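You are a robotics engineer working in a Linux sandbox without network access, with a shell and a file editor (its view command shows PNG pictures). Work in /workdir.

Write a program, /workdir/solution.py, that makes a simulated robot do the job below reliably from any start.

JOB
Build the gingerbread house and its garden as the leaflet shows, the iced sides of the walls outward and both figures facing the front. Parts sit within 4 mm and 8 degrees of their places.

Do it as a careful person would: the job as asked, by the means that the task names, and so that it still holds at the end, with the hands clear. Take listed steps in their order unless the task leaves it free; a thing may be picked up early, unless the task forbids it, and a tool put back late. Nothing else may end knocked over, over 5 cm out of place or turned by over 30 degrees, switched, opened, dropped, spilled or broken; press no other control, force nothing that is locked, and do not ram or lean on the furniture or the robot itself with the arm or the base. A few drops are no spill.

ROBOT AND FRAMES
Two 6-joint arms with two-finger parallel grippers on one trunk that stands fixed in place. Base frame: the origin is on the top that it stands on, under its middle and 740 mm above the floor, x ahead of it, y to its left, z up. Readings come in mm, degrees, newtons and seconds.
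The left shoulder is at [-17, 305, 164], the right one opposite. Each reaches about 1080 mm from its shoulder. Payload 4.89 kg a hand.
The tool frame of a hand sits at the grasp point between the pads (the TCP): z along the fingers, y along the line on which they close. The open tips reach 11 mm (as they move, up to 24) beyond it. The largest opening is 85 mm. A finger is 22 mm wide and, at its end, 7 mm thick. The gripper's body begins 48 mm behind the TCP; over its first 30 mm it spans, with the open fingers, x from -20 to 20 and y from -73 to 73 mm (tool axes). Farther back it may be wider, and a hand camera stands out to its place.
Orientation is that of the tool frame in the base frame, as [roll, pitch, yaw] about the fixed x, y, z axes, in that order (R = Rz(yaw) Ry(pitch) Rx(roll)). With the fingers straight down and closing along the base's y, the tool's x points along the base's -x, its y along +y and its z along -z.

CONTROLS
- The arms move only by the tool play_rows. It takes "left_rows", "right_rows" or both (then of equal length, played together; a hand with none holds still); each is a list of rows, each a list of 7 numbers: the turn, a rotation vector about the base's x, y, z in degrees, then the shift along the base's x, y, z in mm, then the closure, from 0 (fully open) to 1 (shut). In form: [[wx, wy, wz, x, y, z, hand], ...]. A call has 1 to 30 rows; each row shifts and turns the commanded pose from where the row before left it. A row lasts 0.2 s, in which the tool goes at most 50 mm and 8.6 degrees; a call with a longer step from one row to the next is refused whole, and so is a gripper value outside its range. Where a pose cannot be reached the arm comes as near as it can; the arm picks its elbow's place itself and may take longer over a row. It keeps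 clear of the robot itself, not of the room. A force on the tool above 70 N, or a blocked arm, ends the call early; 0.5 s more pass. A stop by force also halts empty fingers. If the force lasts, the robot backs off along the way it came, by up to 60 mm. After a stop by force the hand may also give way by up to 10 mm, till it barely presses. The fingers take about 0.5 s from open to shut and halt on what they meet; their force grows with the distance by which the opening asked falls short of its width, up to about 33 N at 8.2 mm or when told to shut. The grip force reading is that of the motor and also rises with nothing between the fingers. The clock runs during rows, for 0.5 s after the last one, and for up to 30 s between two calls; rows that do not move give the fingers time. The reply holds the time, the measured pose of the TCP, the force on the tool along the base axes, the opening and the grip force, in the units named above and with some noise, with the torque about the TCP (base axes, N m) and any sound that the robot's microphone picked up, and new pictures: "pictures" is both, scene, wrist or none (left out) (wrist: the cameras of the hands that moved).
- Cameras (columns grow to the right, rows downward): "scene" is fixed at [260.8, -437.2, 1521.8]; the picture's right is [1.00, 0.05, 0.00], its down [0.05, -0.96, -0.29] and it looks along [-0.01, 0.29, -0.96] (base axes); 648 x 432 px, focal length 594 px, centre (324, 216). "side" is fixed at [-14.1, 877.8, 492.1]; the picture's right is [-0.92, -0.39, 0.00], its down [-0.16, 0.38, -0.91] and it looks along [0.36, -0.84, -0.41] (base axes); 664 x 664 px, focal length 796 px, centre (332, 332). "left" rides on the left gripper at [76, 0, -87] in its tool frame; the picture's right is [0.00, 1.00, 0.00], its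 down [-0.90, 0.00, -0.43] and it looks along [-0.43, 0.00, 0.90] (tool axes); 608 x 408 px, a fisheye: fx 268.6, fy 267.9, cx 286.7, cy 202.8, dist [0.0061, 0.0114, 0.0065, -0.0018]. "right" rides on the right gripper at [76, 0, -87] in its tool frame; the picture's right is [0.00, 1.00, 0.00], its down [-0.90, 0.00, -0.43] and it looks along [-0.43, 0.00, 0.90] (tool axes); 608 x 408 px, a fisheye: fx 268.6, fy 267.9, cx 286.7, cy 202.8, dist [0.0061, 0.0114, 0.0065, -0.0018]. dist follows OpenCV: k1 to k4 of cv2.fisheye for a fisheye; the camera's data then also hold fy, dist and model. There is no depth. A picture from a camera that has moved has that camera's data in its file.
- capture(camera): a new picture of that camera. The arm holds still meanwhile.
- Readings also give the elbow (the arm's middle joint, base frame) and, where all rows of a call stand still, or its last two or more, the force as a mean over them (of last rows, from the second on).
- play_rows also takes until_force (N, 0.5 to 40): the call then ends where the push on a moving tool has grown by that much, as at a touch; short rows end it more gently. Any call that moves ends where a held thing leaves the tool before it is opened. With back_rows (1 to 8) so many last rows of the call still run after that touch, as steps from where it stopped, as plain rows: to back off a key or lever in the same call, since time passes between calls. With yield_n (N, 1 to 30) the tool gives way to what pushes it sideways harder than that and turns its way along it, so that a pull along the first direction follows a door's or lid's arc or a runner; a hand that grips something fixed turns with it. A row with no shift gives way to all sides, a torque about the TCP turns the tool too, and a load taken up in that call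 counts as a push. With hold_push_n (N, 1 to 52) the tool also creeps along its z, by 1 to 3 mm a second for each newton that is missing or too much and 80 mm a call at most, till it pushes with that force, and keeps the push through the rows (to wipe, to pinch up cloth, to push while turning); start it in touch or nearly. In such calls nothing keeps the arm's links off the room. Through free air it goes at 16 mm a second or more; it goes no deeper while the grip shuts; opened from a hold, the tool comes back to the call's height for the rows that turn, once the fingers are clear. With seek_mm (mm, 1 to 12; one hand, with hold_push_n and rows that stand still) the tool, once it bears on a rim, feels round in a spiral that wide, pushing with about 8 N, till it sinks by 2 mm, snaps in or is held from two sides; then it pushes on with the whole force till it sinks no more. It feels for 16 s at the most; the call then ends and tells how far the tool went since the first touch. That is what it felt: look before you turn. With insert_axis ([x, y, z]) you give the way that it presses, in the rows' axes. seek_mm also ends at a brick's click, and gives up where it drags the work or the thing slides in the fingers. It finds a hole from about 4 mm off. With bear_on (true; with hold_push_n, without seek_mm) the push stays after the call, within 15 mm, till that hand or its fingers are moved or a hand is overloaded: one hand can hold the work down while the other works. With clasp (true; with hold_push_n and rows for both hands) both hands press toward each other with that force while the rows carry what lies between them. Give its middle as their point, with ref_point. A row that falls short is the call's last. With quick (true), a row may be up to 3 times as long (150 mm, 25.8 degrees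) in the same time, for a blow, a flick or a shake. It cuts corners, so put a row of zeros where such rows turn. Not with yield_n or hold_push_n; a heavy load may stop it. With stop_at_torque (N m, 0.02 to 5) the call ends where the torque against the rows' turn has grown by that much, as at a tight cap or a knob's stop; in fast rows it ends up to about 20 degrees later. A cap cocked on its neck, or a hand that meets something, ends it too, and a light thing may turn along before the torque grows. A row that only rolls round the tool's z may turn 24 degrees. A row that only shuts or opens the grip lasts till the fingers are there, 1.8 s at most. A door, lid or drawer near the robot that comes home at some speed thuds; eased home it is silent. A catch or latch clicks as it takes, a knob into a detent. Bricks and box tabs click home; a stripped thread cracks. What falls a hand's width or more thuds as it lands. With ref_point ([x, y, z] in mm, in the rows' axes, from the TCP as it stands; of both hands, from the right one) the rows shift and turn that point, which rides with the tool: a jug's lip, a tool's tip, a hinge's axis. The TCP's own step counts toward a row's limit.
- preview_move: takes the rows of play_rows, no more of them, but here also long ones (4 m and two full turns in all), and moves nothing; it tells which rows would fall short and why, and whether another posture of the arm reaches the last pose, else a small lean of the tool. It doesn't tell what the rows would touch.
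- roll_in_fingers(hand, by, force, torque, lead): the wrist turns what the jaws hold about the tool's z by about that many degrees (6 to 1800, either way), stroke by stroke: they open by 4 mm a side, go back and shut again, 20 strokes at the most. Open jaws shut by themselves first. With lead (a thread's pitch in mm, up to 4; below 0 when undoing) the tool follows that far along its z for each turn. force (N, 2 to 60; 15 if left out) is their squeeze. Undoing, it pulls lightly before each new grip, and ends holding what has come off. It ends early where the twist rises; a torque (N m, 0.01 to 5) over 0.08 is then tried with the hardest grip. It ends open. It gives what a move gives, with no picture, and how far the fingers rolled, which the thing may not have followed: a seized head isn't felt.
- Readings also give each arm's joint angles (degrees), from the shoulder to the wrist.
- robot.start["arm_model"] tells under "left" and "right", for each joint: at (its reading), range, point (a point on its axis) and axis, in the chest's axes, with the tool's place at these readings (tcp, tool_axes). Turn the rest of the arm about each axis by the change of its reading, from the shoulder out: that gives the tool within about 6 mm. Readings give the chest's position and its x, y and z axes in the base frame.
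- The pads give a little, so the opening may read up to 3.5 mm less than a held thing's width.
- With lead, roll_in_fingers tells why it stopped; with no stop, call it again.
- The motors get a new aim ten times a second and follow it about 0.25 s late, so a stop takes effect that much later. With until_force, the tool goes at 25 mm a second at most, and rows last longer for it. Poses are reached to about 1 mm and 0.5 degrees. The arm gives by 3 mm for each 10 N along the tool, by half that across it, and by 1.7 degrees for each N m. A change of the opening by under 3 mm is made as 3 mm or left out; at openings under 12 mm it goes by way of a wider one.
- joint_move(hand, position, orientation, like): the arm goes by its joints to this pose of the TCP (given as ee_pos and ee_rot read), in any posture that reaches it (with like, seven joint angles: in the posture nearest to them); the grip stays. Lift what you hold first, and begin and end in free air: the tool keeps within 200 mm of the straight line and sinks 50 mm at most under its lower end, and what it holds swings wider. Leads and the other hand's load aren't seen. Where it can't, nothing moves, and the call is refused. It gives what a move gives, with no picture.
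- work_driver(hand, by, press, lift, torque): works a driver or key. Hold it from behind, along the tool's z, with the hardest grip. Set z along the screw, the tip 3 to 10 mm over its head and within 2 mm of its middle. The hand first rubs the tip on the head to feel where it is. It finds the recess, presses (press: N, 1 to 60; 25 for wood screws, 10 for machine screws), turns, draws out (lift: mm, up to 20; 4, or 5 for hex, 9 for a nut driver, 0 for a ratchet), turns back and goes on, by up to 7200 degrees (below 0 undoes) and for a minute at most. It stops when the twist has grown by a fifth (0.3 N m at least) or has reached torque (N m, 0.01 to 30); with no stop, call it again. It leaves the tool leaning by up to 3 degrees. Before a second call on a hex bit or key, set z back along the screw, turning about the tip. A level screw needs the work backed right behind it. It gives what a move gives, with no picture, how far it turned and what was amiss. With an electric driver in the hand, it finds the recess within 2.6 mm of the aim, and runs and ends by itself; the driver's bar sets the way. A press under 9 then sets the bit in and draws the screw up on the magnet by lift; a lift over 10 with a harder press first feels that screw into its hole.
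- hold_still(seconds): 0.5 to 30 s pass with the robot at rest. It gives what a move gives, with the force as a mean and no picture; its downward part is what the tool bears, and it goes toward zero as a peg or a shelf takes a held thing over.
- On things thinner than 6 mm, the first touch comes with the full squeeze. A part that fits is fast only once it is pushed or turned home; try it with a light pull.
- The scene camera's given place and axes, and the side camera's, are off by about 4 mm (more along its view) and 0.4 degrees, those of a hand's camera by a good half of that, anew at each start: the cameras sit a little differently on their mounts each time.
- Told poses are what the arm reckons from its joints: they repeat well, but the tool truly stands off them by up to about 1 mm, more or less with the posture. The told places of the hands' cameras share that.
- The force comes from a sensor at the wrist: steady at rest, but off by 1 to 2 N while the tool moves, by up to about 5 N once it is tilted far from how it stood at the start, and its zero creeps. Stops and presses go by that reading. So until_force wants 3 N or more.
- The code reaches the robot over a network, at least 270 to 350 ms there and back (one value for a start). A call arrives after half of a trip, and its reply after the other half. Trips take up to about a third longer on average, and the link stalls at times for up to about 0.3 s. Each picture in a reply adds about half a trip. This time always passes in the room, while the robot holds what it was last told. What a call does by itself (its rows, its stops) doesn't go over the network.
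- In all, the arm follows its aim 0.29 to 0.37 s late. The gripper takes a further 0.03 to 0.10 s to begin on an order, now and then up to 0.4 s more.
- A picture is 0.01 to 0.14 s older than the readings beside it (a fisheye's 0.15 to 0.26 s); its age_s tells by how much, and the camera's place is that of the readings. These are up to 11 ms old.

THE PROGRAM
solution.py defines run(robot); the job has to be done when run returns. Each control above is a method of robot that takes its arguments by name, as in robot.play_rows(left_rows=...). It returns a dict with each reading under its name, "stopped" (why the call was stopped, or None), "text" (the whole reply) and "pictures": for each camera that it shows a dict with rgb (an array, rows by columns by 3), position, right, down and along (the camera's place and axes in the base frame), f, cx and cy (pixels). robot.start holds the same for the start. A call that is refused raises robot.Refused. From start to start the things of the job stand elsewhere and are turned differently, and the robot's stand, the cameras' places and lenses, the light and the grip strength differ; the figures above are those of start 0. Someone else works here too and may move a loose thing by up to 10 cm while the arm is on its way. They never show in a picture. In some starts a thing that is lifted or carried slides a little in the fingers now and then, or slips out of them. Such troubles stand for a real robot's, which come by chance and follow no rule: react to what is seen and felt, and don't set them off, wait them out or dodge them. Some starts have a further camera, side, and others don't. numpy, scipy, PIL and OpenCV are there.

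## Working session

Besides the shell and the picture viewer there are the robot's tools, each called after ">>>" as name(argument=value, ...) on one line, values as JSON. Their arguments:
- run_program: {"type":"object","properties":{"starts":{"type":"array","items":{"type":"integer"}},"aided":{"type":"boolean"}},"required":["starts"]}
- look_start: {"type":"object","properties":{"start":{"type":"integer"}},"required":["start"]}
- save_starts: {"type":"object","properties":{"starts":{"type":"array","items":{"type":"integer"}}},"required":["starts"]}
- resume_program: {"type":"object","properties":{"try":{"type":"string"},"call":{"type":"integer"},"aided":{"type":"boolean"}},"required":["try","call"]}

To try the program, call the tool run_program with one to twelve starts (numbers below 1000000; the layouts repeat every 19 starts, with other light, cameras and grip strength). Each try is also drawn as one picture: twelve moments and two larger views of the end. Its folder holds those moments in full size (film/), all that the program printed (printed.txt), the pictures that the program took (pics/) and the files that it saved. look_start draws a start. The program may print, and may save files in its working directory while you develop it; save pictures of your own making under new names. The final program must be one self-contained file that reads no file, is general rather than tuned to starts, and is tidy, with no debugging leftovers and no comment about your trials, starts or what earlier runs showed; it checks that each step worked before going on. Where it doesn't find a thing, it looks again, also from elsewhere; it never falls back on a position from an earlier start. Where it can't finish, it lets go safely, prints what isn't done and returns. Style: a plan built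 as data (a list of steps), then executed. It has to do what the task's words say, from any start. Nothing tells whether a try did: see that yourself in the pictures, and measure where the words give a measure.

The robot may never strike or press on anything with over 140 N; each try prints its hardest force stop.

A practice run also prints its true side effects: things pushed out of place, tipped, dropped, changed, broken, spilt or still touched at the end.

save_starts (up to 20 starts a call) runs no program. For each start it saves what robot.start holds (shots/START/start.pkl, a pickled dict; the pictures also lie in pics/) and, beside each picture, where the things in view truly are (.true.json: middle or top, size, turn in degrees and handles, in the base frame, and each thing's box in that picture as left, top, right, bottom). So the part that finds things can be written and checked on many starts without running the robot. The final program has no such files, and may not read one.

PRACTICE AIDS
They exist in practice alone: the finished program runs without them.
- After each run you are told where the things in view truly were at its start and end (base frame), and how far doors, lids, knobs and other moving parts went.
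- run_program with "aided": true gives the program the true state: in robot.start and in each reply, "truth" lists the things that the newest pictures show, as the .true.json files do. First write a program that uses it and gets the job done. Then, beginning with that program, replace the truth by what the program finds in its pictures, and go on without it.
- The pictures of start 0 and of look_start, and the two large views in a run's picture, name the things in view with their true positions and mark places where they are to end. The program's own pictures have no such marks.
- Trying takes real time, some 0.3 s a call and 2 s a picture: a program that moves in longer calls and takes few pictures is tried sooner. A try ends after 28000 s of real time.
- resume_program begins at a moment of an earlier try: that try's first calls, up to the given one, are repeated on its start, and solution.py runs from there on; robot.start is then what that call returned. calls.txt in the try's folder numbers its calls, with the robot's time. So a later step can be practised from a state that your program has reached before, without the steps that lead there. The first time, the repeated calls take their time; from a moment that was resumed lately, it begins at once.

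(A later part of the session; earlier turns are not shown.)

```bash
cd /workdir; ls; ls runs | tail -30; wc -l src/*.py dev/*.py
```

```text
__pycache__
dev
pics
runs
shots
solution.py
src
start0
tmp
005_start13
005_start14
005_start15
005_start16
005_start17
005_start18
006_start0
007_start0
007_start11
007_start2
008_start0
009_start2
010_start0
011_start0
012_start11
012_start12
012_start17
012_start3
013_start1
013_start10
013_start13
013_start14
013_start15
013_start2
013_start4
013_start5
013_start6
013_start7
013_start8
013_start9
    83 src/00_head.py
   134 src/10_solid.py
   171 src/20_kit.py
   179 src/25_plan.py
   264 src/30_vision.py
   134 src/35_search.py
   143 src/40_robot.py
   272 src/50_arm.py
   208 src/60_scene.py
   335 src/70_work.py
     7 dev/a1.py
    10 dev/a10.py
    14 dev/a11.py
    10 dev/a2.py
    12 dev/a3.py
    10 dev/a4.py
     9 dev/a5.py
     8 dev/a6.py
    23 dev/a7.py
     8 dev/a8.py
    10 dev/a9.py
    78 dev/base.py
    64 dev/boardfit.py
    14 dev/c.py
    22 dev/calib0.py
     7 dev/d1.py
    14 dev/d2.py
    14 dev/d3.py
    17 dev/d4.py
    24 dev/d5.py
     9 dev/d6.py
    30 dev/d7.py
    11 dev/d8.py
    17 dev/d9.py
     6 dev/ed.py
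    24 dev/explore1.py
    38 dev/explore2.py
    51 dev/fake.py
    11 dev/insp.py
    21 dev/kin0.py
   179 dev/lib.py
    10 dev/lolli.py
    15 dev/nv.py
    23 dev/p1.py
    24 dev/prev0.py
    78 dev/rec.py
    11 dev/shares.py
     9 dev/short.py
    10 dev/survey0.py
    12 dev/t1.py
    21 dev/t10.py
    32 dev/t11.py
    18 dev/t12.py
    21 dev/t13.py
    11 dev/t14.py
    18 dev/t15.py
     7 dev/t16.py
    13 dev/t17.py
     5 dev/t18.py
    15 dev/t19.py
    18 dev/t2.py
    25 dev/t3.py
    19 dev/t4.py
    27 dev/t5.py
     9 dev/t6.py
    18 dev/t7.py
    20 dev/t8.py
    29 dev/t9.py
    13 dev/util.py
    19 dev/why.py
  3245 total
```

```bash
cd /workdir; cat src/00_head.py src/10_solid.py src/20_kit.py src/25_plan.py
```

```text
import collections
import functools
import itertools
import math
from dataclasses import dataclass

import cv2
import numpy as np
from scipy.spatial import ConvexHull
from scipy.spatial.transform import Rotation

# ----------------------------------------------------------------------------
# Poses (4 x 4 matrices, mm and degrees)
# ----------------------------------------------------------------------------


def pose(x=0.0, y=0.0, z=0.0, roll=0.0, pitch=0.0, yaw=0.0):
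    T = np.eye(4)
    T[:3, :3] = Rotation.from_euler("xyz", [roll, pitch, yaw], degrees=True).as_matrix()
    T[:3, 3] = x, y, z
    return T


def twisted(twist):
    """The pose of a shift and a rotation vector."""
    T = np.eye(4)
    T[:3, :3] = Rotation.from_rotvec(twist[3:], degrees=True).as_matrix()
    T[:3, 3] = twist[:3]
    return T


def twist_of(T):
    return np.r_[T[:3, 3], Rotation.from_matrix(T[:3, :3]).as_rotvec(degrees=True)]


def inv(T):
    out = np.eye(4)
    out[:3, :3] = T[:3, :3].T
    out[:3, 3] = -T[:3, :3].T @ T[:3, 3]
    return out


def apply(T, points):
    return np.asarray(points, float) @ T[:3, :3].T + T[:3, 3]


def shifted(T, shift):
    out = T.copy()
    out[:3, 3] += shift
    return out


def raised(poses, height):
    return pose(z=height) @ poses


def backed(tools, distance):
    return tools @ pose(z=-distance)


def norm(v):
    return np.linalg.norm(v, axis=-1)


def unit(v):
    v = np.asarray(v, float)
    return v / np.maximum(norm(v), 1e-9)[..., None]


def gap(A, B):
    """Distance and angle between two poses."""
    twist = twist_of(inv(A) @ B)
    return norm(twist[:3]), norm(twist[3:])


def tilt_of(tools):
    return np.degrees(np.arccos(np.clip(-tools[..., 2, 2], -1, 1)))


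UP = np.array([0.0, 0.0, 1.0])
FINGERS_DOWN = pose(pitch=180)


# ----------------------------------------------------------------------------
# Shapes, made of coloured convex solids
# ----------------------------------------------------------------------------

WOOD = (210, 182, 150)
TEAL = (135, 188, 185)
BISCUIT = (188, 110, 45)
SNOW = (206, 216, 230)
ICING = (238, 235, 232)
RED = (215, 90, 95)
GREEN = (70, 135, 45)
YELLOW = (235, 190, 60)
ORANGE = (235, 142, 65)
PURPLE = (170, 140, 220)
PAPER = (200, 197, 194)
BLACK = (45, 43, 43)
ROOM = (150, 155, 160)


class Solid:
    def __init__(self, points, colour, hard=True):
        self.points, self.colour, self.hard = np.asarray(points, float), colour, hard
        hull = ConvexHull(self.points)
        self.planes, face = np.unique(hull.equations.round(4) + 0.0, axis=0, return_inverse=True)
        face = face.ravel()
        self.edges = np.array([
            [*np.delete(hull.simplices[i], k), face[i], face[j]]
            for i, around in enumerate(hull.neighbors) for k, j in enumerate(around)
            if i < j and face[i] != face[j]])
        self.low, self.high = self.points.min(0), self.points.max(0)


class Shape:
    """`clarity` is the share of its edges that can be expected to show in the given colours."""

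    def __init__(self, solids, symmetries=np.eye(4)[None], clarity=1.0):
        self.solids, self.symmetries, self.clarity = solids, symmetries, clarity
        self.ends = np.concatenate([s.points[s.edges[:, :2]] for s in solids])
        self.sides = np.concatenate([s.planes[s.edges[:, 2:], :3] for s in solids])
        self.lows = np.array([s.low for s in solids])
        self.highs = np.array([s.high for s in solids])
        self.low, self.high = self.lows.min(0), self.highs.max(0)
        self.middle, self.radius = (self.low + self.high) / 2, norm(self.high - self.low) / 2

    def balls(self):
        """Small balls along the edges."""
        edges = np.concatenate([s.points[s.edges[:, :2]] for s in self.solids if s.hard])
        points = np.concatenate([np.linspace(a, b, int(norm(b - a) / 4) + 2) for a, b in edges])
        _, first = np.unique(np.round(points / 6), axis=0, return_index=True)
        return np.c_[points[first], np.full(len(first), 0.5)]

    def outline(self):
        """A few points that stand for it."""
        return self.balls[::len(self.balls) // 25 + 1, :3]

    def resting(self, turn):
        """The pose in which it rests on the ground, turned so."""
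        return raised(turn, -min(apply(turn, s.points)[:, 2].min() for s in self.solids if s.hard))

    def alike(self, A, B, distance, angle):
        """Whether the shape lies much the same in both poses."""
        traces = np.einsum("sij,ij->s", (A @ self.symmetries)[:, :3, :3], B[:3, :3])
        return (norm(apply(A, self.middle) - apply(B, self.middle)) < distance
                and traces.max() > 1 + 2 * math.cos(math.radians(angle)))

    def squashed(self, axis, share):
        squash = np.eye(3) - share * np.outer(axis, axis)
        solids = [Solid(self.middle + (s.points - self.middle) @ squash, s.colour, s.hard) for s in self.solids]
        return Shape(solids, self.symmetries, self.clarity)

    def cast(self, origin, rays):
        """Depth, face normal and colour where each ray first meets the shape."""
        depth = np.full(len(rays), np.inf)
        normal, colour = np.zeros((len(rays), 3)), np.zeros((len(rays), 3))
        origin = np.broadcast_to(origin, rays.shape)
        slope = 1 / np.where(np.abs(rays) < 1e-9, 1e-9, rays)

        def crossing(index, low, high):
            a, b = (low - origin[index]) * slope[index], (high - origin[index]) * slope[index]
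            near, far = np.minimum(a, b).T, np.maximum(a, b).T
            leave = np.minimum(np.minimum(far[0], far[1]), far[2])
            return index[(np.maximum(np.maximum(near[0], near[1]), near[2]) <= leave) & (leave > 0)]

        inside = crossing(np.arange(len(rays)), self.low, self.high)
        for solid in self.solids if len(inside) else ():
            index = crossing(inside, solid.low, solid.high)
            if not len(index):
                continue
            rate = rays[index] @ solid.planes[:, :3].T
            rate[np.abs(rate) < 1e-9] = 1e-9
            t = -(origin[index] @ solid.planes[:, :3].T + solid.planes[:, 3]) / rate
            entries = np.where(rate < 0, t, -np.inf)
            enter = entries.max(1)
            hit = (enter < np.where(rate > 0, t, np.inf).min(1)) & (enter > 0) & (enter < depth[index])
            depth[index[hit]] = enter[hit]
            normal[index[hit]] = solid.planes[entries.argmax(1)[hit], :3]
            colour[index[hit]] = solid.colour
        return depth, normal, colour


def block(xs, ys, zs, colour):
    return Solid(list(itertools.product(xs, ys, zs)), colour)


def slab(outline, ys, colour, hard=True):
    """An outline in x and z, drawn out along y."""
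    return Solid([(x, y, z) for x, z in outline for y in ys], colour, hard)


def layer(outline, zs, colour, hard=True):
    """An outline in x and y, drawn out along z."""
    return Solid([(x, y, z) for x, y in outline for z in zs], colour, hard)


def lathe(profile, colour, at=np.eye(4), sides=16):
    """A profile of (radius, z) pairs, turned about z."""
    turn = np.arange(sides) * 2 * np.pi / sides
    return Solid(apply(at, [(r * np.cos(a), r * np.sin(a), z) for r, z in profile for a in turn]), colour)


def arc(x, y, radius, first, last, count=7):
    return [(x + radius * np.cos(a), y + radius * np.sin(a)) for a in np.radians(np.linspace(first, last, count))]


def mirrored(outline):
    return [(-x, z) for x, z in outline]


def symmetric(outline):
    return list(outline) + mirrored(outline)


# ----------------------------------------------------------------------------
# The kit. A flat part's frame lies at the middle of its foot, z up, its iced side toward -y
# ----------------------------------------------------------------------------

THICKNESS = 7.0
TRAY_TOP = 8.0
BOARD_TOP = 12.0
RAIL_TOP = 22.0
SOCKET_TOP = 26.0
BALL_RADIUS = 10.5
BALL_HEIGHT = 47.5
STICK_RADIUS = 5.1
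GUMDROP_RADIUS = 8.3
ROOF_PITCH = 40.0
FRONT = (-4.1, -3.4)


def spins(count):
    return np.array([pose(yaw=yaw) for yaw in np.arange(count) * 360 / count])


def box(x0, x1, z0, z1):
    return [(x0, z0), (x1, z0), (x1, z1), (x0, z1)]


def both_sides(*outlines):
    return [*outlines, *map(mirrored, outlines)]


def inset(outline, by):
    points = np.array(outline, float)
    points = points[ConvexHull(points).vertices]
    normals = unit(np.roll(points, -1, 0) - points)[:, ::-1] * [1, -1]
    before = np.roll(normals, 1, 0)
    return points - by * (normals + before) / (1 + (normals * before).sum(1))[:, None]


def biscuit(outlines, coat=None, piping=()):
    """A flat part: its convex pieces, a coat of icing on both sides, and what is piped on its front."""
    solids = [slab(outline, (-THICKNESS / 2, THICKNESS / 2), BISCUIT) for outline in outlines]
    if coat:
        solids += [slab(inset(outline, 0.9), (-3.7, 3.7), coat, hard=False) for outline in outlines]
    for level, (outline, colour) in enumerate(piping):
        solids.append(slab(outline, (FRONT[0] - 0.02 * level, FRONT[1]), colour, hard=False))
    return Shape(solids, spins(2 if coat else 1))


def gable_shape():
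    door = [arc(0, 35.6, radius, 0, 180) + [(-radius, 14), (radius, 14)] for radius in (14.5, 11.6)]
    piping = [(door[0], ICING), (door[1], RED), (arc(0, 72, 10.5, 0, 330, 12), ICING)]
    piping += [(outline, ICING) for outline in both_sides(box(22.9, 41.6, 25.4, 45.2))]
    piping += [(outline, BISCUIT) for outline in both_sides(box(25.9, 38.6, 28.4, 42.2))]
    pieces = [symmetric([(50, 0), (50, 62), (0, 104)]),
              *both_sides([(49, 42), (59, 47.8), (62.3, 51.7), (49, 62.9)],
                          [(59, 47.8), (66.5, 55.7), (62.4, 59.1), (55.8, 51.3)])]
    return biscuit(pieces, piping=piping)


def wall_shape():
    piping = [(outline, ICING) for outline in both_sides(box(8.3, 31.7, 20.3, 45.7))]
    piping += [(outline, YELLOW) for outline in both_sides(box(11.3, 28.7, 23.3, 42.7))]
    return biscuit([box(-44, 44, 0, 56)], piping=piping)


def forked_shape():
    return biscuit([symmetric([(28, 0), (28, 12), (14.6, 32.6)]),
                    *both_sides([(4.1, 29.6), (21.4, 29.6), (10.6, 50), (4.1, 50)],
                                [(4.1, 48), (15.4, 48), (8.8, 60), (6, 60), (4.1, 57)])], GREEN)


def pointed_shape():
    return biscuit([symmetric([(15.4, 48), (0, 76)]), box(-9, 9, 33.4, 51),
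                    *both_sides([(6, 0), (28, 0), (28, 12), (14.6, 32.6), (4.1, 32.6), (4.1, 3)],
                                [(4.1, 29.6), (21.4, 29.6), (10.6, 50), (4.1, 50)])], GREEN)


def fence_shape():
    pickets = [[(x - 4.5, 0), (x + 4.5, 0), (x + 4.5, 31), (x, 36), (x - 4.5, 31)] for x in np.arange(-2, 3) * 15.75]
    return biscuit([box(-36, 36, 0, 11), box(-36, 36, 21, 26), *pickets], ICING)


def snowman_shape():
    rounds = [arc(0, 23.2, 15.7, 0, 340, 18), arc(0, 45, 11.3, 0, 340, 18)]
    hat = [box(-9.9, 9.9, 54, 57), box(-6.4, 6.4, 54.5, 65)]
    piping = [(inset(outline, 0.5), ICING) for outline in rounds] + [(inset(outline, 0.7), BLACK) for outline in hat]
    return biscuit([box(-15.8, 15.8, 0, 10.3), *rounds, *hat], piping=piping + [(box(-10, 10, 33.7, 38.2), RED)])


def man_shape():
    face = [*both_sides(arc(3.6, 57, 1.6, 0, 300, 6)), arc(0, 53.2, 7, 200, 340, 5)]
    piping = [(outline, ICING) for outline in face + both_sides(box(15.1, 18.7, 33.5, 44.1))]
    return biscuit([symmetric([(15.7, 0), (15.7, 12), (8.4, 26)]), box(-8.4, 8.4, 24, 48),
                    symmetric(arc(16, 38.8, 5.7, -90, 90)), arc(0, 54, 10.1, 0, 340, 18)], piping=piping)


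def roof_shape():
    solids = [block((-62, 62), (-37.5, 37.5), (0, THICKNESS), BISCUIT),
              lathe([(GUMDROP_RADIUS, THICKNESS), (GUMDROP_RADIUS, 17.5), (6.8, 20.6), (4.4, 23)], RED)]
    strips = [box(-59.8, 59.8, s * 31.8, s * 35.3) for s in (-1, 1)]
    strips += [box(s * 56.3, s * 59.8, -33, 33) for s in (-1, 1)]
    for slope, offset in itertools.product((-1, 1), np.arange(-3, 4) * 25.0):
        ends = max(-57.5, offset - 33), min(57.5, offset + 33)
        strips.append([(x + d, slope * (x - d - offset)) for x in ends for d in (-1.2, 1.2)])
    solids += [layer(strip, (THICKNESS - 0.1, THICKNESS + 1), ICING, hard=False) for strip in strips]
    return Shape(solids, spins(2))


def stick_shape():
    return Shape([lathe([(STICK_RADIUS, -59.7), (STICK_RADIUS, 59.7)], ICING, pose(pitch=90))], spins(2), clarity=0.65)


def lollipop_shape(colour):
    """Its frame lies at the middle of the ball, with the stick along -z."""
    return Shape([lathe(arc(0, 0, BALL_RADIUS + 0.1, -80, 80, 9), colour),
                  lathe([(2.3, -BALL_HEIGHT), (2.3, -9)], ICING, sides=12)], spins(72))


def rail(at, span, clear, foot, top, colour):
    """A rail along x, `clear` away from the axis on its +y side, with a lead-in at its top."""
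    profile = [(0, foot), (0, top - 2), (2, top), (5.2, top), (7, foot)]
    return Solid(apply(at, [(x, clear + y, z) for y, z in profile for x in span]), colour)


def groove(at, span, clear, foot, top, colour):
    return [rail(at, span, clear, foot, top, colour),
            rail(at @ pose(yaw=180), [-x for x in span], clear, foot, top, colour)]


def board_shape():
    """Its frame lies under its middle, with x to the right and the front toward -y."""
    icing = BOARD_TOP, RAIL_TOP, ICING

    def stops(at, half):
        return groove(at @ pose(yaw=90), (-3.4, 3.4), half + 0.7, *icing)

    corners = [arc(x * 129, y * 94, 12, a, a + 90, 5) for x, y, a in ((1, 1, 0), (-1, 1, 90), (-1, -1, 180), (1, -1, 270))]
    solids = [block((-145, 145), (-110, 110), (0, 8.6), RED), layer(sum(corners, []), (8, BOARD_TOP + 0.3), SNOW)]
    for at in (pose(0, -12.5), pose(0, 84.5, yaw=180)):
        solids += [rail(at, (-34, 34), 3.8, *icing), rail(at @ pose(yaw=180), (-50, 50), 3.8, *icing), *stops(at, 50)]
    for at, half in ((pose(-34, -58), 16), (pose(40, -58), 16), (pose(-96, -90), 36), (pose(96, -90), 36)):
        solids += groove(at, (-half, half), 3.8, *icing) + stops(at, half)
    for side in (-1, 1):
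        tree = pose(side * 108, 52, yaw=90)
        solids += groove(pose(side * 46.5, 36, yaw=90), (-32, 32), 3.8, *icing) + stops(tree, 28)
        solids += groove(tree, (10.2, 26), 3.8, *icing) + groove(tree, (-26, -10.2), 3.8, *icing)
        solids.append(lathe([(10, BOARD_TOP), (7.1, SOCKET_TOP)], ICING, pose(side * 108, -34)))
    return Shape(solids)


# Middle and half length of the right tray's racks; the left tray is its mirror image.
RACKS = {"gable": (-42, 92, 40), "wall": (-64, 46, 35), "forked": (20, 46, 27.7), "pointed": (70, 92, 27.7),
         "figure": (82, 46, 17.5), "fence": (66, -58, 31.6)}


def tray_shape(side):
    solids = [block((-113.4 * side, 109.6 * side), (-107.5, 107.5), (0, TRAY_TOP), TEAL),
              lathe([(10, TRAY_TOP), (6.6, 21)], TEAL, pose(side * 73.4, -5.5))]
    for x, y, half in RACKS.values():
        solids += groove(pose(side * x, y), (-half, half), 3.9, TRAY_TOP, 18.2, TEAL)
    for x in (-77, 3) if side > 0 else ():
        solids += groove(pose(x, 2), (-4, 4), 5.5, TRAY_TOP, 14, TEAL)
    return Shape(solids)


def leaflet_shape():
    """The leaflet on its stand. Its frame lies at the middle of its lower edge."""
    card = Solid([(x, y + back, z) for x in (-211.5, 211.5) for y, z in ((0, 0), (149, 263.5)) for back in (0, 3)], PAPER)
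    ribs = [Solid([(x + d, y, z) for d in (-1, 1) for y, z in ((5, 0), (120, 205), (175, 0))], PAPER) for x in (-150, 150)]
    return Shape([card, block((-210.5, 210.5), (3, 192), (0, 2), PAPER), *ribs])


# ----------------------------------------------------------------------------
# The kinds of parts, and the plan that the leaflet shows
# ----------------------------------------------------------------------------


def finger_reach(opening):
    """How far the fingertips stand beyond the tool's origin."""
    return math.sqrt(57.2 ** 2 - (opening / 2 - 6.5) ** 2) - 33.2


@dataclass(frozen=True, eq=False)
class Grip:
    """A way to hold a part."""
    width: float  # between the pads
    squeezes: tuple  # by how much less the opening is asked, try after try: enough to hold, too little to dent
    depth: float  # how far behind their tips the pads meet the part
    slide: tuple  # how far the part may be off in the fingers, in the tool's axes
    holds: np.ndarray  # tool poses in the part's frame
    costs: np.ndarray  # how much each of them is disliked
    ball: bool = False  # whether it is for a ball, which is taken from above, however its stick points

    @property
    def opening(self):
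        return self.width + 9

    def holds_for(self, world):
        """The holds and their costs for a part in this pose."""
        if not self.ball:
            return self.holds, self.costs
        holds = inv(world) @ pose(*world[:3, 3]) @ self.holds
        askew = np.abs(holds[:, 2, 1])
        return holds[askew < 0.6], (self.costs + 3 * askew)[askew < 0.6]


def pinch(width, squeezes, depth, slide, spots, tilts, arounds=(0, 180), offset=0, cost=0.0, spun=(0,), ball=False):
    """The pads meet the part at one of the spots, `offset` from their middle toward their lower edge.

    A spot is a frame with y along the closing line and z toward an untilted hand. Earlier spots are preferred.
    The hand is tilted about the closing line, turned around the spot's z, and spun about the part's z."""
    holds = np.array([[pose(yaw=spin) @ spot @ pose(pitch=tilt, yaw=around) @ pose(-offset, yaw=flip) @ FINGERS_DOWN
                       for spin, around, tilt, flip in itertools.product(spun, arounds, tilts, (0, 180))] for spot in spots])
    costs = cost + np.repeat(0.3 * np.arange(len(spots)), holds.shape[1])
    return Grip(width, squeezes, depth, slide, backed(holds.reshape(-1, 4, 4), finger_reach(width) - depth), costs, ball)


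def stepwise(first):
    return tuple(first + 0.6 * k for k in range(8))


def by_faces(*spots):
    """A grip for a flat part that stands, at one of these (x, z) spots."""
    return pinch(THICKNESS, (0.5, 0.55, 0.6, 0.65, 0.7, 1.4), 9, (5, 0.5, 5, 0.8, 5, 0.8),
                 [pose(x, 0, z) for x, z in spots], range(-60, 61, 12), arounds=[0])


def by_edges(width, *spots):
    """A grip for a plate that lies on either face: the corners of the pads stop just short of the ground."""
    faces = [spot @ pose(pitch=face) @ pose(z=THICKNESS / 2 - 1) for spot in spots for face in (0, 180)]
    return pinch(width, stepwise(2), 3, (3, 1.5, 3, 3, 12, 3), faces, (12, 24, 36, 48, 60), offset=8, cost=4)


def across(x, z, slope=0):
    """A spot in the middle plane of a flat part, for fingers that close along its x, or at a slope to it."""
    return pose(x, 0, z, pitch=-slope) @ pose(pitch=90, yaw=90)


@dataclass(frozen=True, eq=False)
class Kind:
    name: str
    shape: Shape
    grips: list
    rests: list  # the poses in which it can rest on bare ground
    stands: list  # the poses in which it can stand in a rack
    play: tuple  # how far it may be off where it rests


def flat_kind(name, shape, *grips, on_end=()):
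    rests = [shape.resting(pose(roll=roll)) for roll in (90, -90, 0)]
    stands = [pose(), *(shape.resting(pose(pitch=side * pitch) @ pose(*-shape.middle * UP)) for pitch in on_end for side in (-1, 1))]
    return Kind(name, shape, grips, rests, stands, (3, 2, 2, 1.5, 1.5, 3))


def roof_kind():
    shape, gumdrop, around = roof_shape(), [pose(z=14.5)], range(0, 360, 15)
    width, slide = 2 * GUMDROP_RADIUS, (2, 2, 2, 4, 4, 5)
    grips = [pinch(width, stepwise(2.7), 5, slide, gumdrop, [0], around[:12]),
             pinch(width, stepwise(2.7), 3.5, slide, gumdrop, (12, 24), around, offset=5, cost=1.5),
             pinch(width, stepwise(2.7), 3.5, slide, gumdrop, (36, 48), around, offset=7.5, cost=2.5),
             by_edges(75, *(pose(x, 0, THICKNESS / 2) for x in (0, -30, 30)))]
    rests = [pose(), shape.resting(pose(roll=155)), shape.resting(pose(pitch=165))]
    stands = [shape.resting(pose(pitch=90, yaw=90) @ pose(z=-THICKNESS / 2))]
    return Kind("roof panel", shape, grips, rests, stands, (4, 4, 2, 1.5, 1.5, 4))


def stick_kind():
    shape, spots = stick_shape(), [pose(x) for x in (0, 15, -15, 35, -35)]
    grips = [pinch(2 * STICK_RADIUS, stepwise(1.6), 3, (4, 0.7, 2, 1, 5, 1), spots, [0], [0]),
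             pinch(2 * STICK_RADIUS, stepwise(1.6), 2.5, (4, 0.7, 2, 1, 8, 1), spots, (10, 25, 40), offset=8.5, cost=2)]
    return Kind("candy stick", shape, grips, [shape.resting(pose())], [], (4, 4, 2, 0, 2, 4))


def lollipop_kind(name, colour):
    shape, around = lollipop_shape(colour), range(0, 360, 15)
    grips = [pinch(2 * BALL_RADIUS, stepwise(2.5), depth, (2, 1, 2, 8, 8, 8), [pose()], tilts, around, offset, cost, ball=True)
             for depth, tilts, offset, cost in ((7.5, range(0, 61, 10), 0, 0), (5, range(20, 61, 10), 6, 1), (3.5, range(0, 51, 10), 5, 2))]
    grips += [pinch(4.6, stepwise(1), depth, (4, 0.7, 2, 2, 8, 2), [pose(z=z, pitch=90) for z in zs], tilts, [0], offset, cost, around)
              for depth, zs, tilts, offset, cost in ((2.5, (-25, -30, -35, -40), (-10, 0, 10), 0, 2), (3, (-20, -28), range(20, 51, 10), 8, 3))]
    return Kind(name, shape, grips, [shape.resting(pose(roll=roll)) for roll in (80, 0)], [], (4, 4, 4, 7, 7, 0))


TREE_TIERS = by_edges(42.8, across(0, 30.5)), by_edges(30.8, across(0, 49))
GABLE = flat_kind("gable", gable_shape(), by_faces((0, 87), (0, 93), (30, 66), (-30, 66)),
                  by_edges(76, across(30, 35, 70), across(-30, 35, -70)), on_end=[106.5])
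WALL = flat_kind("wall", wall_shape(), by_faces((0, 45), (0, 49), (30, 45), (-30, 45)),
                 by_edges(56, *(across(x, 28, 90) for x in (0, 28, -28))), on_end=[90])
FORKED = flat_kind("forked tree half", forked_shape(), by_faces((0, 47), (0, 51)), *TREE_TIERS)
POINTED = flat_kind("pointed tree half", pointed_shape(), by_faces((0, 71), (0, 72), (0, 58)), *TREE_TIERS)
MAN = flat_kind("gingerbread man", man_shape(), by_faces((0, 54), (0, 59), (-5, 59), (5, 59)),
                by_edges(43.4, across(0, 38.8)), by_edges(20.2, across(0, 54)))
SNOWMAN = flat_kind("snowman", snowman_shape(), by_faces((0, 54), (0, 60), (-5, 60), (5, 60)),
                    by_edges(22.6, across(0, 45)), by_edges(31.4, across(0, 24)))
FENCE = flat_kind("fence", fence_shape(), by_faces((0, 26), (0, 30), (24, 27), (-24, 27)), by_edges(72, across(0, 25)),
                  pinch(72, stepwise(2), 8, (3, 1, 4, 2, 5, 2), [pose(z=24, yaw=90)], range(0, 49, 12), cost=2))
ROOF = roof_kind()
STICK = stick_kind()
ORANGE_LOLLIPOP = lollipop_kind("orange lollipop", ORANGE)
PURPLE_LOLLIPOP = lollipop_kind("purple lollipop", PURPLE)


@dataclass(frozen=True, eq=False)
class Step:
    name: str
    kind: Kind
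    place: np.ndarray  # the part's pose on the board
    way: tuple  # the poses that it passes on its way there; it is let go in the last


def slotted(name, kind, x, y, yaw=0, drop=RAIL_TOP - BOARD_TOP, height=0):
    """A step in which the part goes straight down, the last `drop` mm of it between other things."""
    place = pose(x, y, BOARD_TOP + height, yaw=yaw)
    return Step(name, kind, place, (raised(place, drop + 6), raised(place, -0.5)))


def walling(name, side):
    """A step in which a wall comes down askew between the gables, is turned square, and goes into its rails."""
    place = pose(46.5 * side, 36, BOARD_TOP, yaw=90 * side)
    askew = place @ pose(y=18, yaw=25)
    return Step(name, WALL, place, (raised(askew, 103), raised(askew, 14), raised(place, 14), raised(place, -0.5)))


def roofing(name, yaw):
    """A step in which a panel is laid on the gables a little too far up, and then drawn down to their hooks."""
    notch = pose(0, 36, BOARD_TOP, yaw=yaw) @ pose(58.4, 0, 55, pitch=ROOF_PITCH)
    place = notch @ pose(-37.5, yaw=90)
    return Step(name, ROOF, place, tuple(place @ pose(0, y, z) for y, z in ((2.5, 13), (2.5, 2.5), (1, 0.5))))


RIDGE = pose(0, 36, 122, yaw=90)
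PLAN = [
    slotted("back gable", GABLE, 0, 84.5, yaw=180),
    slotted("front gable", GABLE, 0, -12.5),
    walling("left wall", -1),
    walling("right wall", 1),
    roofing("left roof panel", 180),
    roofing("right roof panel", 0),
    Step("candy stick", STICK, RIDGE, (raised(RIDGE, 12), raised(RIDGE, 3.5))),
    slotted("left forked tree half", FORKED, -108, 52, yaw=-90),
    slotted("right forked tree half", FORKED, 108, 52, yaw=90),
    slotted("left pointed tree half", POINTED, -108, 52, drop=60),
    slotted("right pointed tree half", POINTED, 108, 52, drop=60),
    slotted("gingerbread man", MAN, -34, -58),
    slotted("snowman", SNOWMAN, 40, -58),
    slotted("orange lollipop", ORANGE_LOLLIPOP, -108, -34, drop=SOCKET_TOP - BOARD_TOP, height=BALL_HEIGHT),
    slotted("purple lollipop", PURPLE_LOLLIPOP, 108, -34, drop=SOCKET_TOP - BOARD_TOP, height=BALL_HEIGHT),
    slotted("left fence", FENCE, -96, -90),
    slotted("right fence", FENCE, 96, -90),
]
```

```bash
cd /workdir; cat src/30_vision.py src/35_search.py
```

```text
# ----------------------------------------------------------------------------
# Vision: the shapes are drawn as a camera should see them and fitted to its edges
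# ----------------------------------------------------------------------------


class Body:
    """A shape, or a mere frame, at a pose that is given in its parent or else in the base frame."""

    def __init__(self, name, shape=None, local=None, parent=None, kind=None):
        self.name, self.shape, self.local, self.parent, self.kind = name, shape, local, parent, kind

    @property
    def world(self):
        return self.parent.world @ self.local if self.parent else self.local

    def chain(self):
        return [self, *(self.parent.chain() if self.parent else ())]

    def put(self, world, parent=None):
        self.local, self.parent = inv(parent.world) @ world if parent else world, parent


class View:
    """A picture from a hand's camera. `balls` stand for the robot, which hides a part of the scene."""

    def __init__(self, picture, hand, mount, balls):
        self.rgb = np.asarray(picture["rgb"], np.float32)
        self.focal = np.array([picture["f"], picture.get("fy", picture["f"])])
        self.centre = np.array([picture["cx"], picture["cy"]])
        self.fisheye = picture.get("model") == "fisheye"
        self.distortion = np.r_[np.asarray(picture.get("dist", np.zeros(4)))[::-1], 1.0]
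        self.hand, self.mount = hand, mount
        self.robot_depth = self.depth_of(balls)

    @property
    def camera(self):
        return self.hand.local @ self.mount.local

    def depth_of(self, balls):
        image = np.full(self.rgb.shape[:2], 1e5, np.float32)
        eye, axis = self.camera[:3, 3], self.camera[:3, 2]
        turn = np.arange(12)[:, None] * np.pi / 6
        for ball in balls[np.argsort(-norm(balls[:, :3] - eye))]:
            distance, ray = norm(ball[:3] - eye), unit(ball[:3] - eye)
            if distance > 1.3 * ball[3] and ray @ axis > 0.2:
                side = unit(np.cross(ray, axis + 1e-3))
                rim = np.cos(turn) * side + np.sin(turn) * np.cross(ray, side)
                outline = self.project(eye + 100 * (ray + rim * math.tan(math.asin(ball[3] / distance))))
                cv2.fillConvexPoly(image, np.round(outline).astype(np.int32), float(distance - ball[3]))
        return image

    def project(self, points):
        q = apply(inv(self.camera), points)
        if self.fisheye:
            radius = np.maximum(norm(q[..., :2]), 1e-9)
            angle = np.minimum(np.arctan2(radius, q[..., 2]), 1.5)
            scale = angle * np.polyval(self.distortion, angle ** 2) / radius
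        else:
            scale = 1 / np.maximum(q[..., 2], 1.0)
        return self.centre + self.focal * q[..., :2] * scale[..., None]

    def rays(self, pixels):
        q = (np.asarray(pixels, float) - self.centre) / self.focal
        radius = np.maximum(norm(q), 1e-9)
        angle = np.arctan(radius)
        for _ in range(6 if self.fisheye else 0):
            angle = radius / np.polyval(self.distortion, angle ** 2)
        rays = np.concatenate([q * (np.sin(angle) / radius)[..., None], np.cos(angle)[..., None]], -1)
        return rays @ self.camera[:3, :3].T

    def shows(self, pixels, border=3):
        height, width = self.rgb.shape[:2]
        inside = np.all((pixels > border) & (pixels < np.array([width, height]) - 1 - border), axis=-1)
        return inside & (norm((pixels - self.centre) / self.focal) < 1.1) if self.fisheye else inside

    def colours(self, pixels):
        """The picture at a two-dimensional array of pixel positions."""
        pixels = pixels.astype(np.float32)
        return cv2.remap(self.rgb, pixels[..., 0], pixels[..., 1], cv2.INTER_LINEAR, borderMode=cv2.BORDER_REPLICATE)

    def draw(self, bodies, pixels):
        """Expected colour and depth at these pixels, and whether the robot shows there."""
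        rays, origin = self.rays(pixels).reshape(-1, 3), self.camera[:3, 3]
        depth = np.where(rays[:, 2] < -0.1, origin[2] / np.maximum(-rays[:, 2], 0.1), 1e4)
        colour = np.where(depth[:, None] < 1e4, WOOD, ROOM).astype(float)
        for body in bodies:
            T = body.world
            d, normal, c = body.shape.cast(apply(inv(T), origin), rays @ T[:3, :3])
            nearer = d < depth
            depth[nearer] = d[nearer]
            colour[nearer] = c[nearer] * np.clip(0.64 + 0.48 * normal[nearer] @ T[2, :3], 0.5, 1.0)[:, None]
        size = pixels.shape[:-1]
        return colour.reshape(*size, 3), depth.reshape(size), look_up(self.robot_depth, pixels) < depth.reshape(size)


def look_up(image, pixels):
    column, row = np.moveaxis(np.round(pixels).astype(int), -1, 0)
    return image[np.clip(row, 0, image.shape[0] - 1), np.clip(column, 0, image.shape[1] - 1)]


OPPONENT = np.array([[0.13, 0.13, 0.13], [1.0, -1.0, 0.0], [0.0, 1.0, -1.0]]).T
HALF_PIXELS = np.arange(-5, 6) * 0.5
WINDOW = np.exp(-0.5 * (HALF_PIXELS / 1.5) ** 2)


class Edges:
    """Points on those edges of a body that should show in a view, each with its expected colour step."""

    def __init__(self, view, body, bodies, spacing=4.0):
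        self.view, self.body = view, body
        shape, T = body.shape, body.world
        eye = apply(inv(T), view.camera[:3, 3])
        facing = np.einsum("esk,ek->es", shape.sides, eye - shape.ends[:, 0]) > 0
        sharp = np.einsum("ek,ek->e", shape.sides[:, 0], shape.sides[:, 1]) < 0.9
        chosen = np.flatnonzero((facing[:, 0] != facing[:, 1]) | (facing.all(1) & sharp))
        ends = view.project(apply(T, shape.ends[chosen]))
        counts = np.floor(np.minimum(norm(ends[:, 1] - ends[:, 0]), 600) / spacing + 0.6).astype(int)
        self.edge = np.repeat(chosen, counts)
        self.fraction = np.concatenate([[], *((np.arange(n) + 0.5) / max(n, 1) for n in counts)])
        span = shape.ends[self.edge, 1] - shape.ends[self.edge, 0]
        self.points, self.tangents = shape.ends[self.edge, 0] + self.fraction[:, None] * span, unit(span)
        self.keep(view.shows(self.locate()[0]))

        _, depth, _ = view.draw(bodies, self.locate()[0])
        self.keep(depth > norm(self.points - eye) - 1.0)
        pixels, normals = self.locate()
        across = np.arange(-6, 7) * 0.5 + 0.25
        colour, _, hidden = view.draw(bodies, pixels[:, None] + across[:-1, None] * normals[:, None])
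        steps = np.diff(colour @ OPPONENT, axis=1) / (colour.mean((1, 2))[:, None, None] + 25)
        own = norm(steps[:, 5])
        blur = np.exp(-0.5 * ((HALF_PIXELS[:, None] - HALF_PIXELS) / 0.7) ** 2)
        pattern = np.einsum("ij,njc->nic", blur / blur[5].sum(), steps) * WINDOW[:, None]
        strength = np.sqrt((pattern ** 2).sum((1, 2)))
        good = (own > 0.05) & (strength > 0.018) & ~hidden.any(1)
        self.keep(good)
        self.pattern, self.strength = (pattern / np.maximum(strength, 1e-9)[:, None, None])[good], strength[good]
        self.targets = self.normals = self.weights = None

    def keep(self, mask):
        self.points, self.tangents = self.points[mask], self.tangents[mask]
        self.edge, self.fraction = self.edge[mask], self.fraction[mask]

    def locate(self):
        T = self.body.world
        pixels = self.view.project(apply(T, self.points))
        along = unit(self.view.project(apply(T, self.points + 0.2 * self.tangents)) - pixels)
        return pixels, along[:, ::-1] * [-1, 1]

    def match(self, reach):
        """Looks across each edge, up to reach pixels, for the expected colour step."""
        pixels, normals = self.locate()
        self.targets, self.normals, self.weights = pixels, normals, np.zeros(len(pixels))
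        if not len(pixels):
            return
        half = int(round(2 * reach)) + 1
        across = np.arange(-half - 6, half + 6) * 0.5 + 0.25
        line = pixels[:, None] + across[:, None] * normals[:, None]
        along = normals[:, None, ::-1] * [1, -1]
        colour = sum(self.view.colours(line + k * along) for k in (-1, 0, 1)) / 3
        slide = np.lib.stride_tricks.sliding_window_view
        steps = slide(np.diff(colour @ OPPONENT, axis=1), 11, axis=1) * WINDOW
        steps = steps / (slide(colour.mean(2), 12, axis=1).mean(2) + 25)[..., None, None]
        response = np.einsum("nsck,nkc->ns", steps, self.pattern)
        likeness = response / np.sqrt((steps ** 2).sum((2, 3)) + 1e-5)
        contrast = np.minimum(response / self.strength[:, None], 1.0)
        offsets = np.arange(-half, half + 1) * 0.5
        peak = np.zeros(response.shape, bool)
        peak[:, 1:-1] = (response[:, 1:-1] >= response[:, :-2]) & (response[:, 1:-1] > response[:, 2:])
        quality = np.where(peak & (contrast > 0.2) & (likeness > 0.5), np.sqrt(np.abs(contrast)) * likeness ** 2, 0)
        best = np.clip((quality * np.exp(-0.5 * (offsets / reach) ** 2)).argmax(1), 1, 2 * half - 1)
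        rows = np.arange(len(best))
        before, at, after = (response[rows, best + k] for k in (-1, 0, 1))
        fine = np.clip(0.5 * (before - after) / np.minimum(before - 2 * at + after, -1e-9), -0.5, 0.5)
        self.targets = pixels + (offsets[best] + 0.5 * fine)[:, None] * normals
        self.weights = quality[rows, best] * np.minimum(self.strength / 0.05, 1.0)

    def misses(self):
        return ((self.locate()[0] - self.targets) * self.normals).sum(1)

    def slopes(self):
        """How the misses change with a twist of each frame that carries the body or the camera."""
        points = apply(self.body.world, self.points)
        here = self.view.project(points)
        gradient = np.stack([((self.view.project(points + 0.1 * axis) - here) * self.normals).sum(1) / 0.1
                             for axis in np.eye(3)], axis=1)
        links = [(link, link.world, 1) for link in self.body.chain()]
        links += [(self.view.hand, self.view.hand.local, -1), (self.view.mount, self.view.camera, -1)]
        result = []
        for link, frame, sign in links:
            g = sign * gradient @ frame[:3, :3]
            result.append((link, np.c_[g, np.radians(np.cross(apply(inv(frame), points), g))]))
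        return result

    def agreement(self):
        """The weight of the points that lie on a matching edge, and the weight to be expected."""
        worth = np.minimum(self.strength / 0.05, 1.0)
        found = worth * (self.weights > 0) * np.exp(-0.5 * (self.misses() / 0.9) ** 2)
        return found.sum(), worth.sum() * self.body.shape.clarity


@dataclass(frozen=True)
class Match:
    """How many of a body's edge points were found in the pictures, and how many were expected."""
    found: float
    expected: float

    @property
    def share(self):
        return self.found / (self.expected + 3)

    @property
    def good(self):
        return self.share > 0.5

    @property
    def missing(self):
        return self.expected > 15 and self.share < 0.4


def fit(views, bodies, shown, play, reaches=(7, 4, 2.5, 1.5), spacing=4.0):
    """Moves the frames in `play` till the edges of the `shown` bodies lie on those of the pictures.

    `play` gives for each frame how far it may be off in each of its own six directions. Returns a match
    for each shown body."""
    start = {link: link.local for link in play}
    column = {link: slice(6 * i, 6 * i + 6) for i, link in enumerate(play)}
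    spread = np.maximum(np.concatenate([[], *play.values()]), 1e-4)
    groups = []
    for stage, reach in enumerate(reaches):
        if stage in (0, len(reaches) - 2):
            groups = [Edges(view, body, bodies, spacing) for view in views for body in shown]
        for edges in groups:
            edges.match(reach)
        slopes = [np.zeros((len(edges.points), len(spread))) for edges in groups]
        for edges, J in zip(groups, slopes):
            for link, slope in edges.slopes():
                if link in play:
                    J[:, column[link]] += slope
        for scale in (0.6 * reach, 0.35 * reach, 0.25 * reach) if play else ():
            away = np.concatenate([twist_of(inv(start[link]) @ link.local) for link in play])
            normal, pull = np.diag(spread ** -2.0), -away / spread ** 2
            for edges, J in zip(groups, slopes):
                misses = edges.misses()
                weights = edges.weights / (1 + (misses / scale) ** 2) ** 2
                normal += J.T @ (J * weights[:, None])
                pull -= J.T @ (weights * misses)
            change = np.linalg.solve(normal, pull)
            for link in play:
                link.local = link.local @ twisted(change[column[link]])
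    return {body: Match(*np.sum([edges.agreement() for edges in groups if edges.body is body], axis=0)) for body in shown}


def settle(views, bodies, body, frame, starts, play):
    """Fits the body by the frame that carries it, from each of several starts, and keeps the best outcome.

    A start is a pose of the frame and how much it is disliked."""
    def tried(start, cost):
        frame.local = start
        match = fit(views, bodies, [body], {frame: play}, (9, 5, 2.5, 1.5))[body]
        return match.found - 0.3 * match.expected - cost, frame.local

    frame.local = max(itertools.starmap(tried, starts), key=lambda outcome: outcome[0])[1]


# ----------------------------------------------------------------------------
# Search: a thing is sought where the pictures show its colours and the known things don't explain them
# ----------------------------------------------------------------------------

WORK_AREA = np.array([[40.0, -620.0], [680.0, 720.0]])


def tones(rgb):
    """Brightness and two measures of hue, scaled so that like colours lie within about 1 of each other."""
    return np.log(np.asarray(rgb, np.float32) + 30) @ np.float32([[0.9, 6, 3], [0.9, -6, 3], [0.9, 0, -6]])


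def commonest(samples):
    samples = samples[::len(samples) // 300 + 1]
    return samples[np.exp(-norm(samples[:, None] - samples) ** 2 * 3).sum(1).argmax()]


class Evidence:
    """How the colours of a picture differ from those of the known bodies, its colour cast aside."""

    def __init__(self, view, bodies):
        height, width = view.rgb.shape[:2]
        pixels = np.stack(np.meshgrid(np.arange(0.5, width, 2), np.arange(0.5, height, 2)), -1)
        drawn, depth, hidden = view.draw(bodies, pixels)
        ground = view.camera[:2, 3] + view.rays(pixels)[..., :2] * depth[..., None]
        usable = ~hidden & view.shows(pixels) & ((ground > WORK_AREA[0]) & (ground < WORK_AREA[1])).all(-1)
        expected, seen = tones(drawn), tones(view.colours(pixels))
        areas = [(drawn == colour).all(-1) & usable for colour in (WOOD, TEAL, SNOW)]
        casts = [(area, commonest((seen - expected)[area])) for area in areas if np.count_nonzero(area) > 200]
        lit = expected + (np.mean([cast for _, cast in casts], axis=0) if casts else 0)
        for area, cast in casts:
            lit[area] = expected[area] + cast
        self.expected, lit, depth = (cv2.resize(image, (width, height), interpolation=cv2.INTER_NEAREST)
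                                     for image in (expected, lit, depth))
        self.view, self.depth = view, np.minimum(depth + 8, view.robot_depth)
        seen = tones(cv2.GaussianBlur(view.rgb, (0, 0), 0.6))
        changes = np.array([seen - np.roll(lit, shift, (0, 1)) for shift in ((0, 0), (2, 0), (-2, 0), (0, 2), (0, -2))])
        self.change = unit(changes[0]) * norm(changes).min(0)[..., None]

    def at(self, points, colour):
        """How much the picture speaks for a new thing of this colour at the points, and whether it shows them."""
        pixels = self.view.project(points)
        shown = self.view.shows(pixels) & (norm(points - self.view.camera[:3, 3]) < look_up(self.depth, pixels))
        change, wanted = look_up(self.change, pixels), tones(colour) - look_up(self.expected, pixels)
        size = np.clip(2 * (norm(change) - 0.3) / (norm(wanted) + 0.2), 0, 1)
        cosine = np.maximum((unit(change) * unit(wanted)).sum(-1), 0)
        return (size * (1.25 * cosine ** 4 - 0.25) - 0.3) * shown, shown


def family_of(body, bodies):
    return [body, *(other for other in bodies if body in other.chain()[1:])]


def skin(family, count=130):
    """Points, colours and signs: on the upper side of these bodies, and round them, where the colour should end."""
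    random = np.random.default_rng(0)
    T, shape = family[0].world, family[0].shape

    def seen_through(targets, rays):
        origins = targets - 400 * rays
        casts = [body.shape.cast(apply(inv(body.world), origins), rays @ body.world[:3, :3]) for body in family]
        depths, _, colours = map(np.array, zip(*casts))
        first, index = depths.argmin(0), np.arange(len(rays))
        return depths[first, index] - 400, colours[first, index]

    inner = random.uniform(shape.low - 2, shape.high + 2, (2 * count, 3))
    rim = random.normal(random.choice(shape.balls[:, :3], 4 * count), 1 + shape.radius / 40)
    targets = apply(T, random.permutation(np.concatenate([inner, rim])))
    rays = unit(random.normal([0, 0, -1], [0.3, 0.3, 0], targets.shape))
    depths, colours = seen_through(targets, rays)
    hit = np.flatnonzero(depths < np.inf)[:count]
    points, colours = targets[hit] + depths[hit, None] * rays[hit], colours[hit]

    around = apply(T, random.choice(shape.balls[:, :3], 20 * count))
    around += (6 + shape.radius / 20) * unit(random.normal(0, [1, 1, 0], around.shape))
    for ray in unit([(0.3, 0, -1), (-0.3, 0, -1), (0, 0.3, -1), (0, -0.3, -1)]):
        around = around[np.isinf(seen_through(around, np.tile(ray, (len(around), 1)))[0])]
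    around = around[:2 * count // 3]
    colours = np.concatenate([colours, colours[norm(around[:, None] - points).argmin(1)]])
    return np.concatenate([points, around]), colours, np.repeat([1, -1], [len(points), len(around)])


def candidates(evidence, body, bodies, rests, yaws, area, count):
    """The likeliest poses of the body: one of its resting poses, turned, and shifted to a point of the area."""
    pitch = float(np.clip(body.shape.radius / 18, 2.5, 9))
    margin = int(2 * body.shape.radius / pitch) + 6
    xs, ys = (np.arange(-margin, int((high - low) / pitch) + 1 + margin) * pitch + low for low, high in area.T)
    grid = np.stack([*np.meshgrid(xs, ys, indexing="ij"), np.zeros((len(xs), len(ys)))], -1)

    @functools.cache
    def plan_view(level, colour):
        values, shown = np.sum([e.at(grid + level * pitch * UP, colour) for e in evidence], axis=0)
        return (values / (shown + 0.3)).astype(np.float32)

    found = []
    for rest in rests:
        body.put(rest)
        points, colours, signs = skin(family_of(body, bodies))
        for yaw in np.arange(*yaws, 6 if body.shape.radius > 60 else 12):
            cells = np.round(apply(pose(yaw=yaw), points) / pitch).astype(int)
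            score = sum(sign * plan_view(k, tuple(colour))[margin + i:i - margin, margin + j:j - margin]
                        for (i, j, k), colour, sign in zip(cells, colours, signs)) / len(cells)
            for _ in range(3):
                i, j = np.unravel_index(score.argmax(), score.shape)
                found.append((score[i, j], pose(xs[margin + i], ys[margin + j], yaw=yaw) @ rest))
                score[max(i - 8, 0):i + 9, max(j - 8, 0):j + 9] = -9
    best = []
    for score, T in sorted(found, key=lambda item: -item[0]):
        if len(best) < count and not any(body.shape.alike(T, other, 12, 25) for other in best):
            best.append(T)
    return best


def search(views, bodies, body, rests, play, yaws=(0, 360), area=WORK_AREA, count=6):
    """Puts the body where it fits the pictures best, if it fits well anywhere. Returns whether it does."""
    family = family_of(body, bodies)
    known = [other for other in bodies if other not in family]
    evidence = [Evidence(view, known) for view in views]
    before = body.local, body.parent

    def tried(T):
        body.put(T)
        match = fit(views, known + family, family, {body: play}, (9, 6, 4, 2.5, 1.5))[body]
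        points, colours, signs = skin(family)
        values, shown = np.sum([e.at(points[signs > 0], colours[signs > 0]) for e in evidence], axis=(0, 2))
        doubles = sum(other.shape is body.shape and body.shape.alike(body.world, other.world, 12, 25) for other in known)
        return match.share + 0.7 * values / (shown + 10) - doubles, body.local

    results = sorted(map(tried, candidates(evidence, body, bodies, rests, yaws, area, count)), key=lambda r: -r[0])
    score, T = max([results[0], *(tried(T) for _, T in results[:2])], key=lambda result: result[0])
    body.local, body.parent = (T, None) if score > 0.6 else before
    return score > 0.6
```

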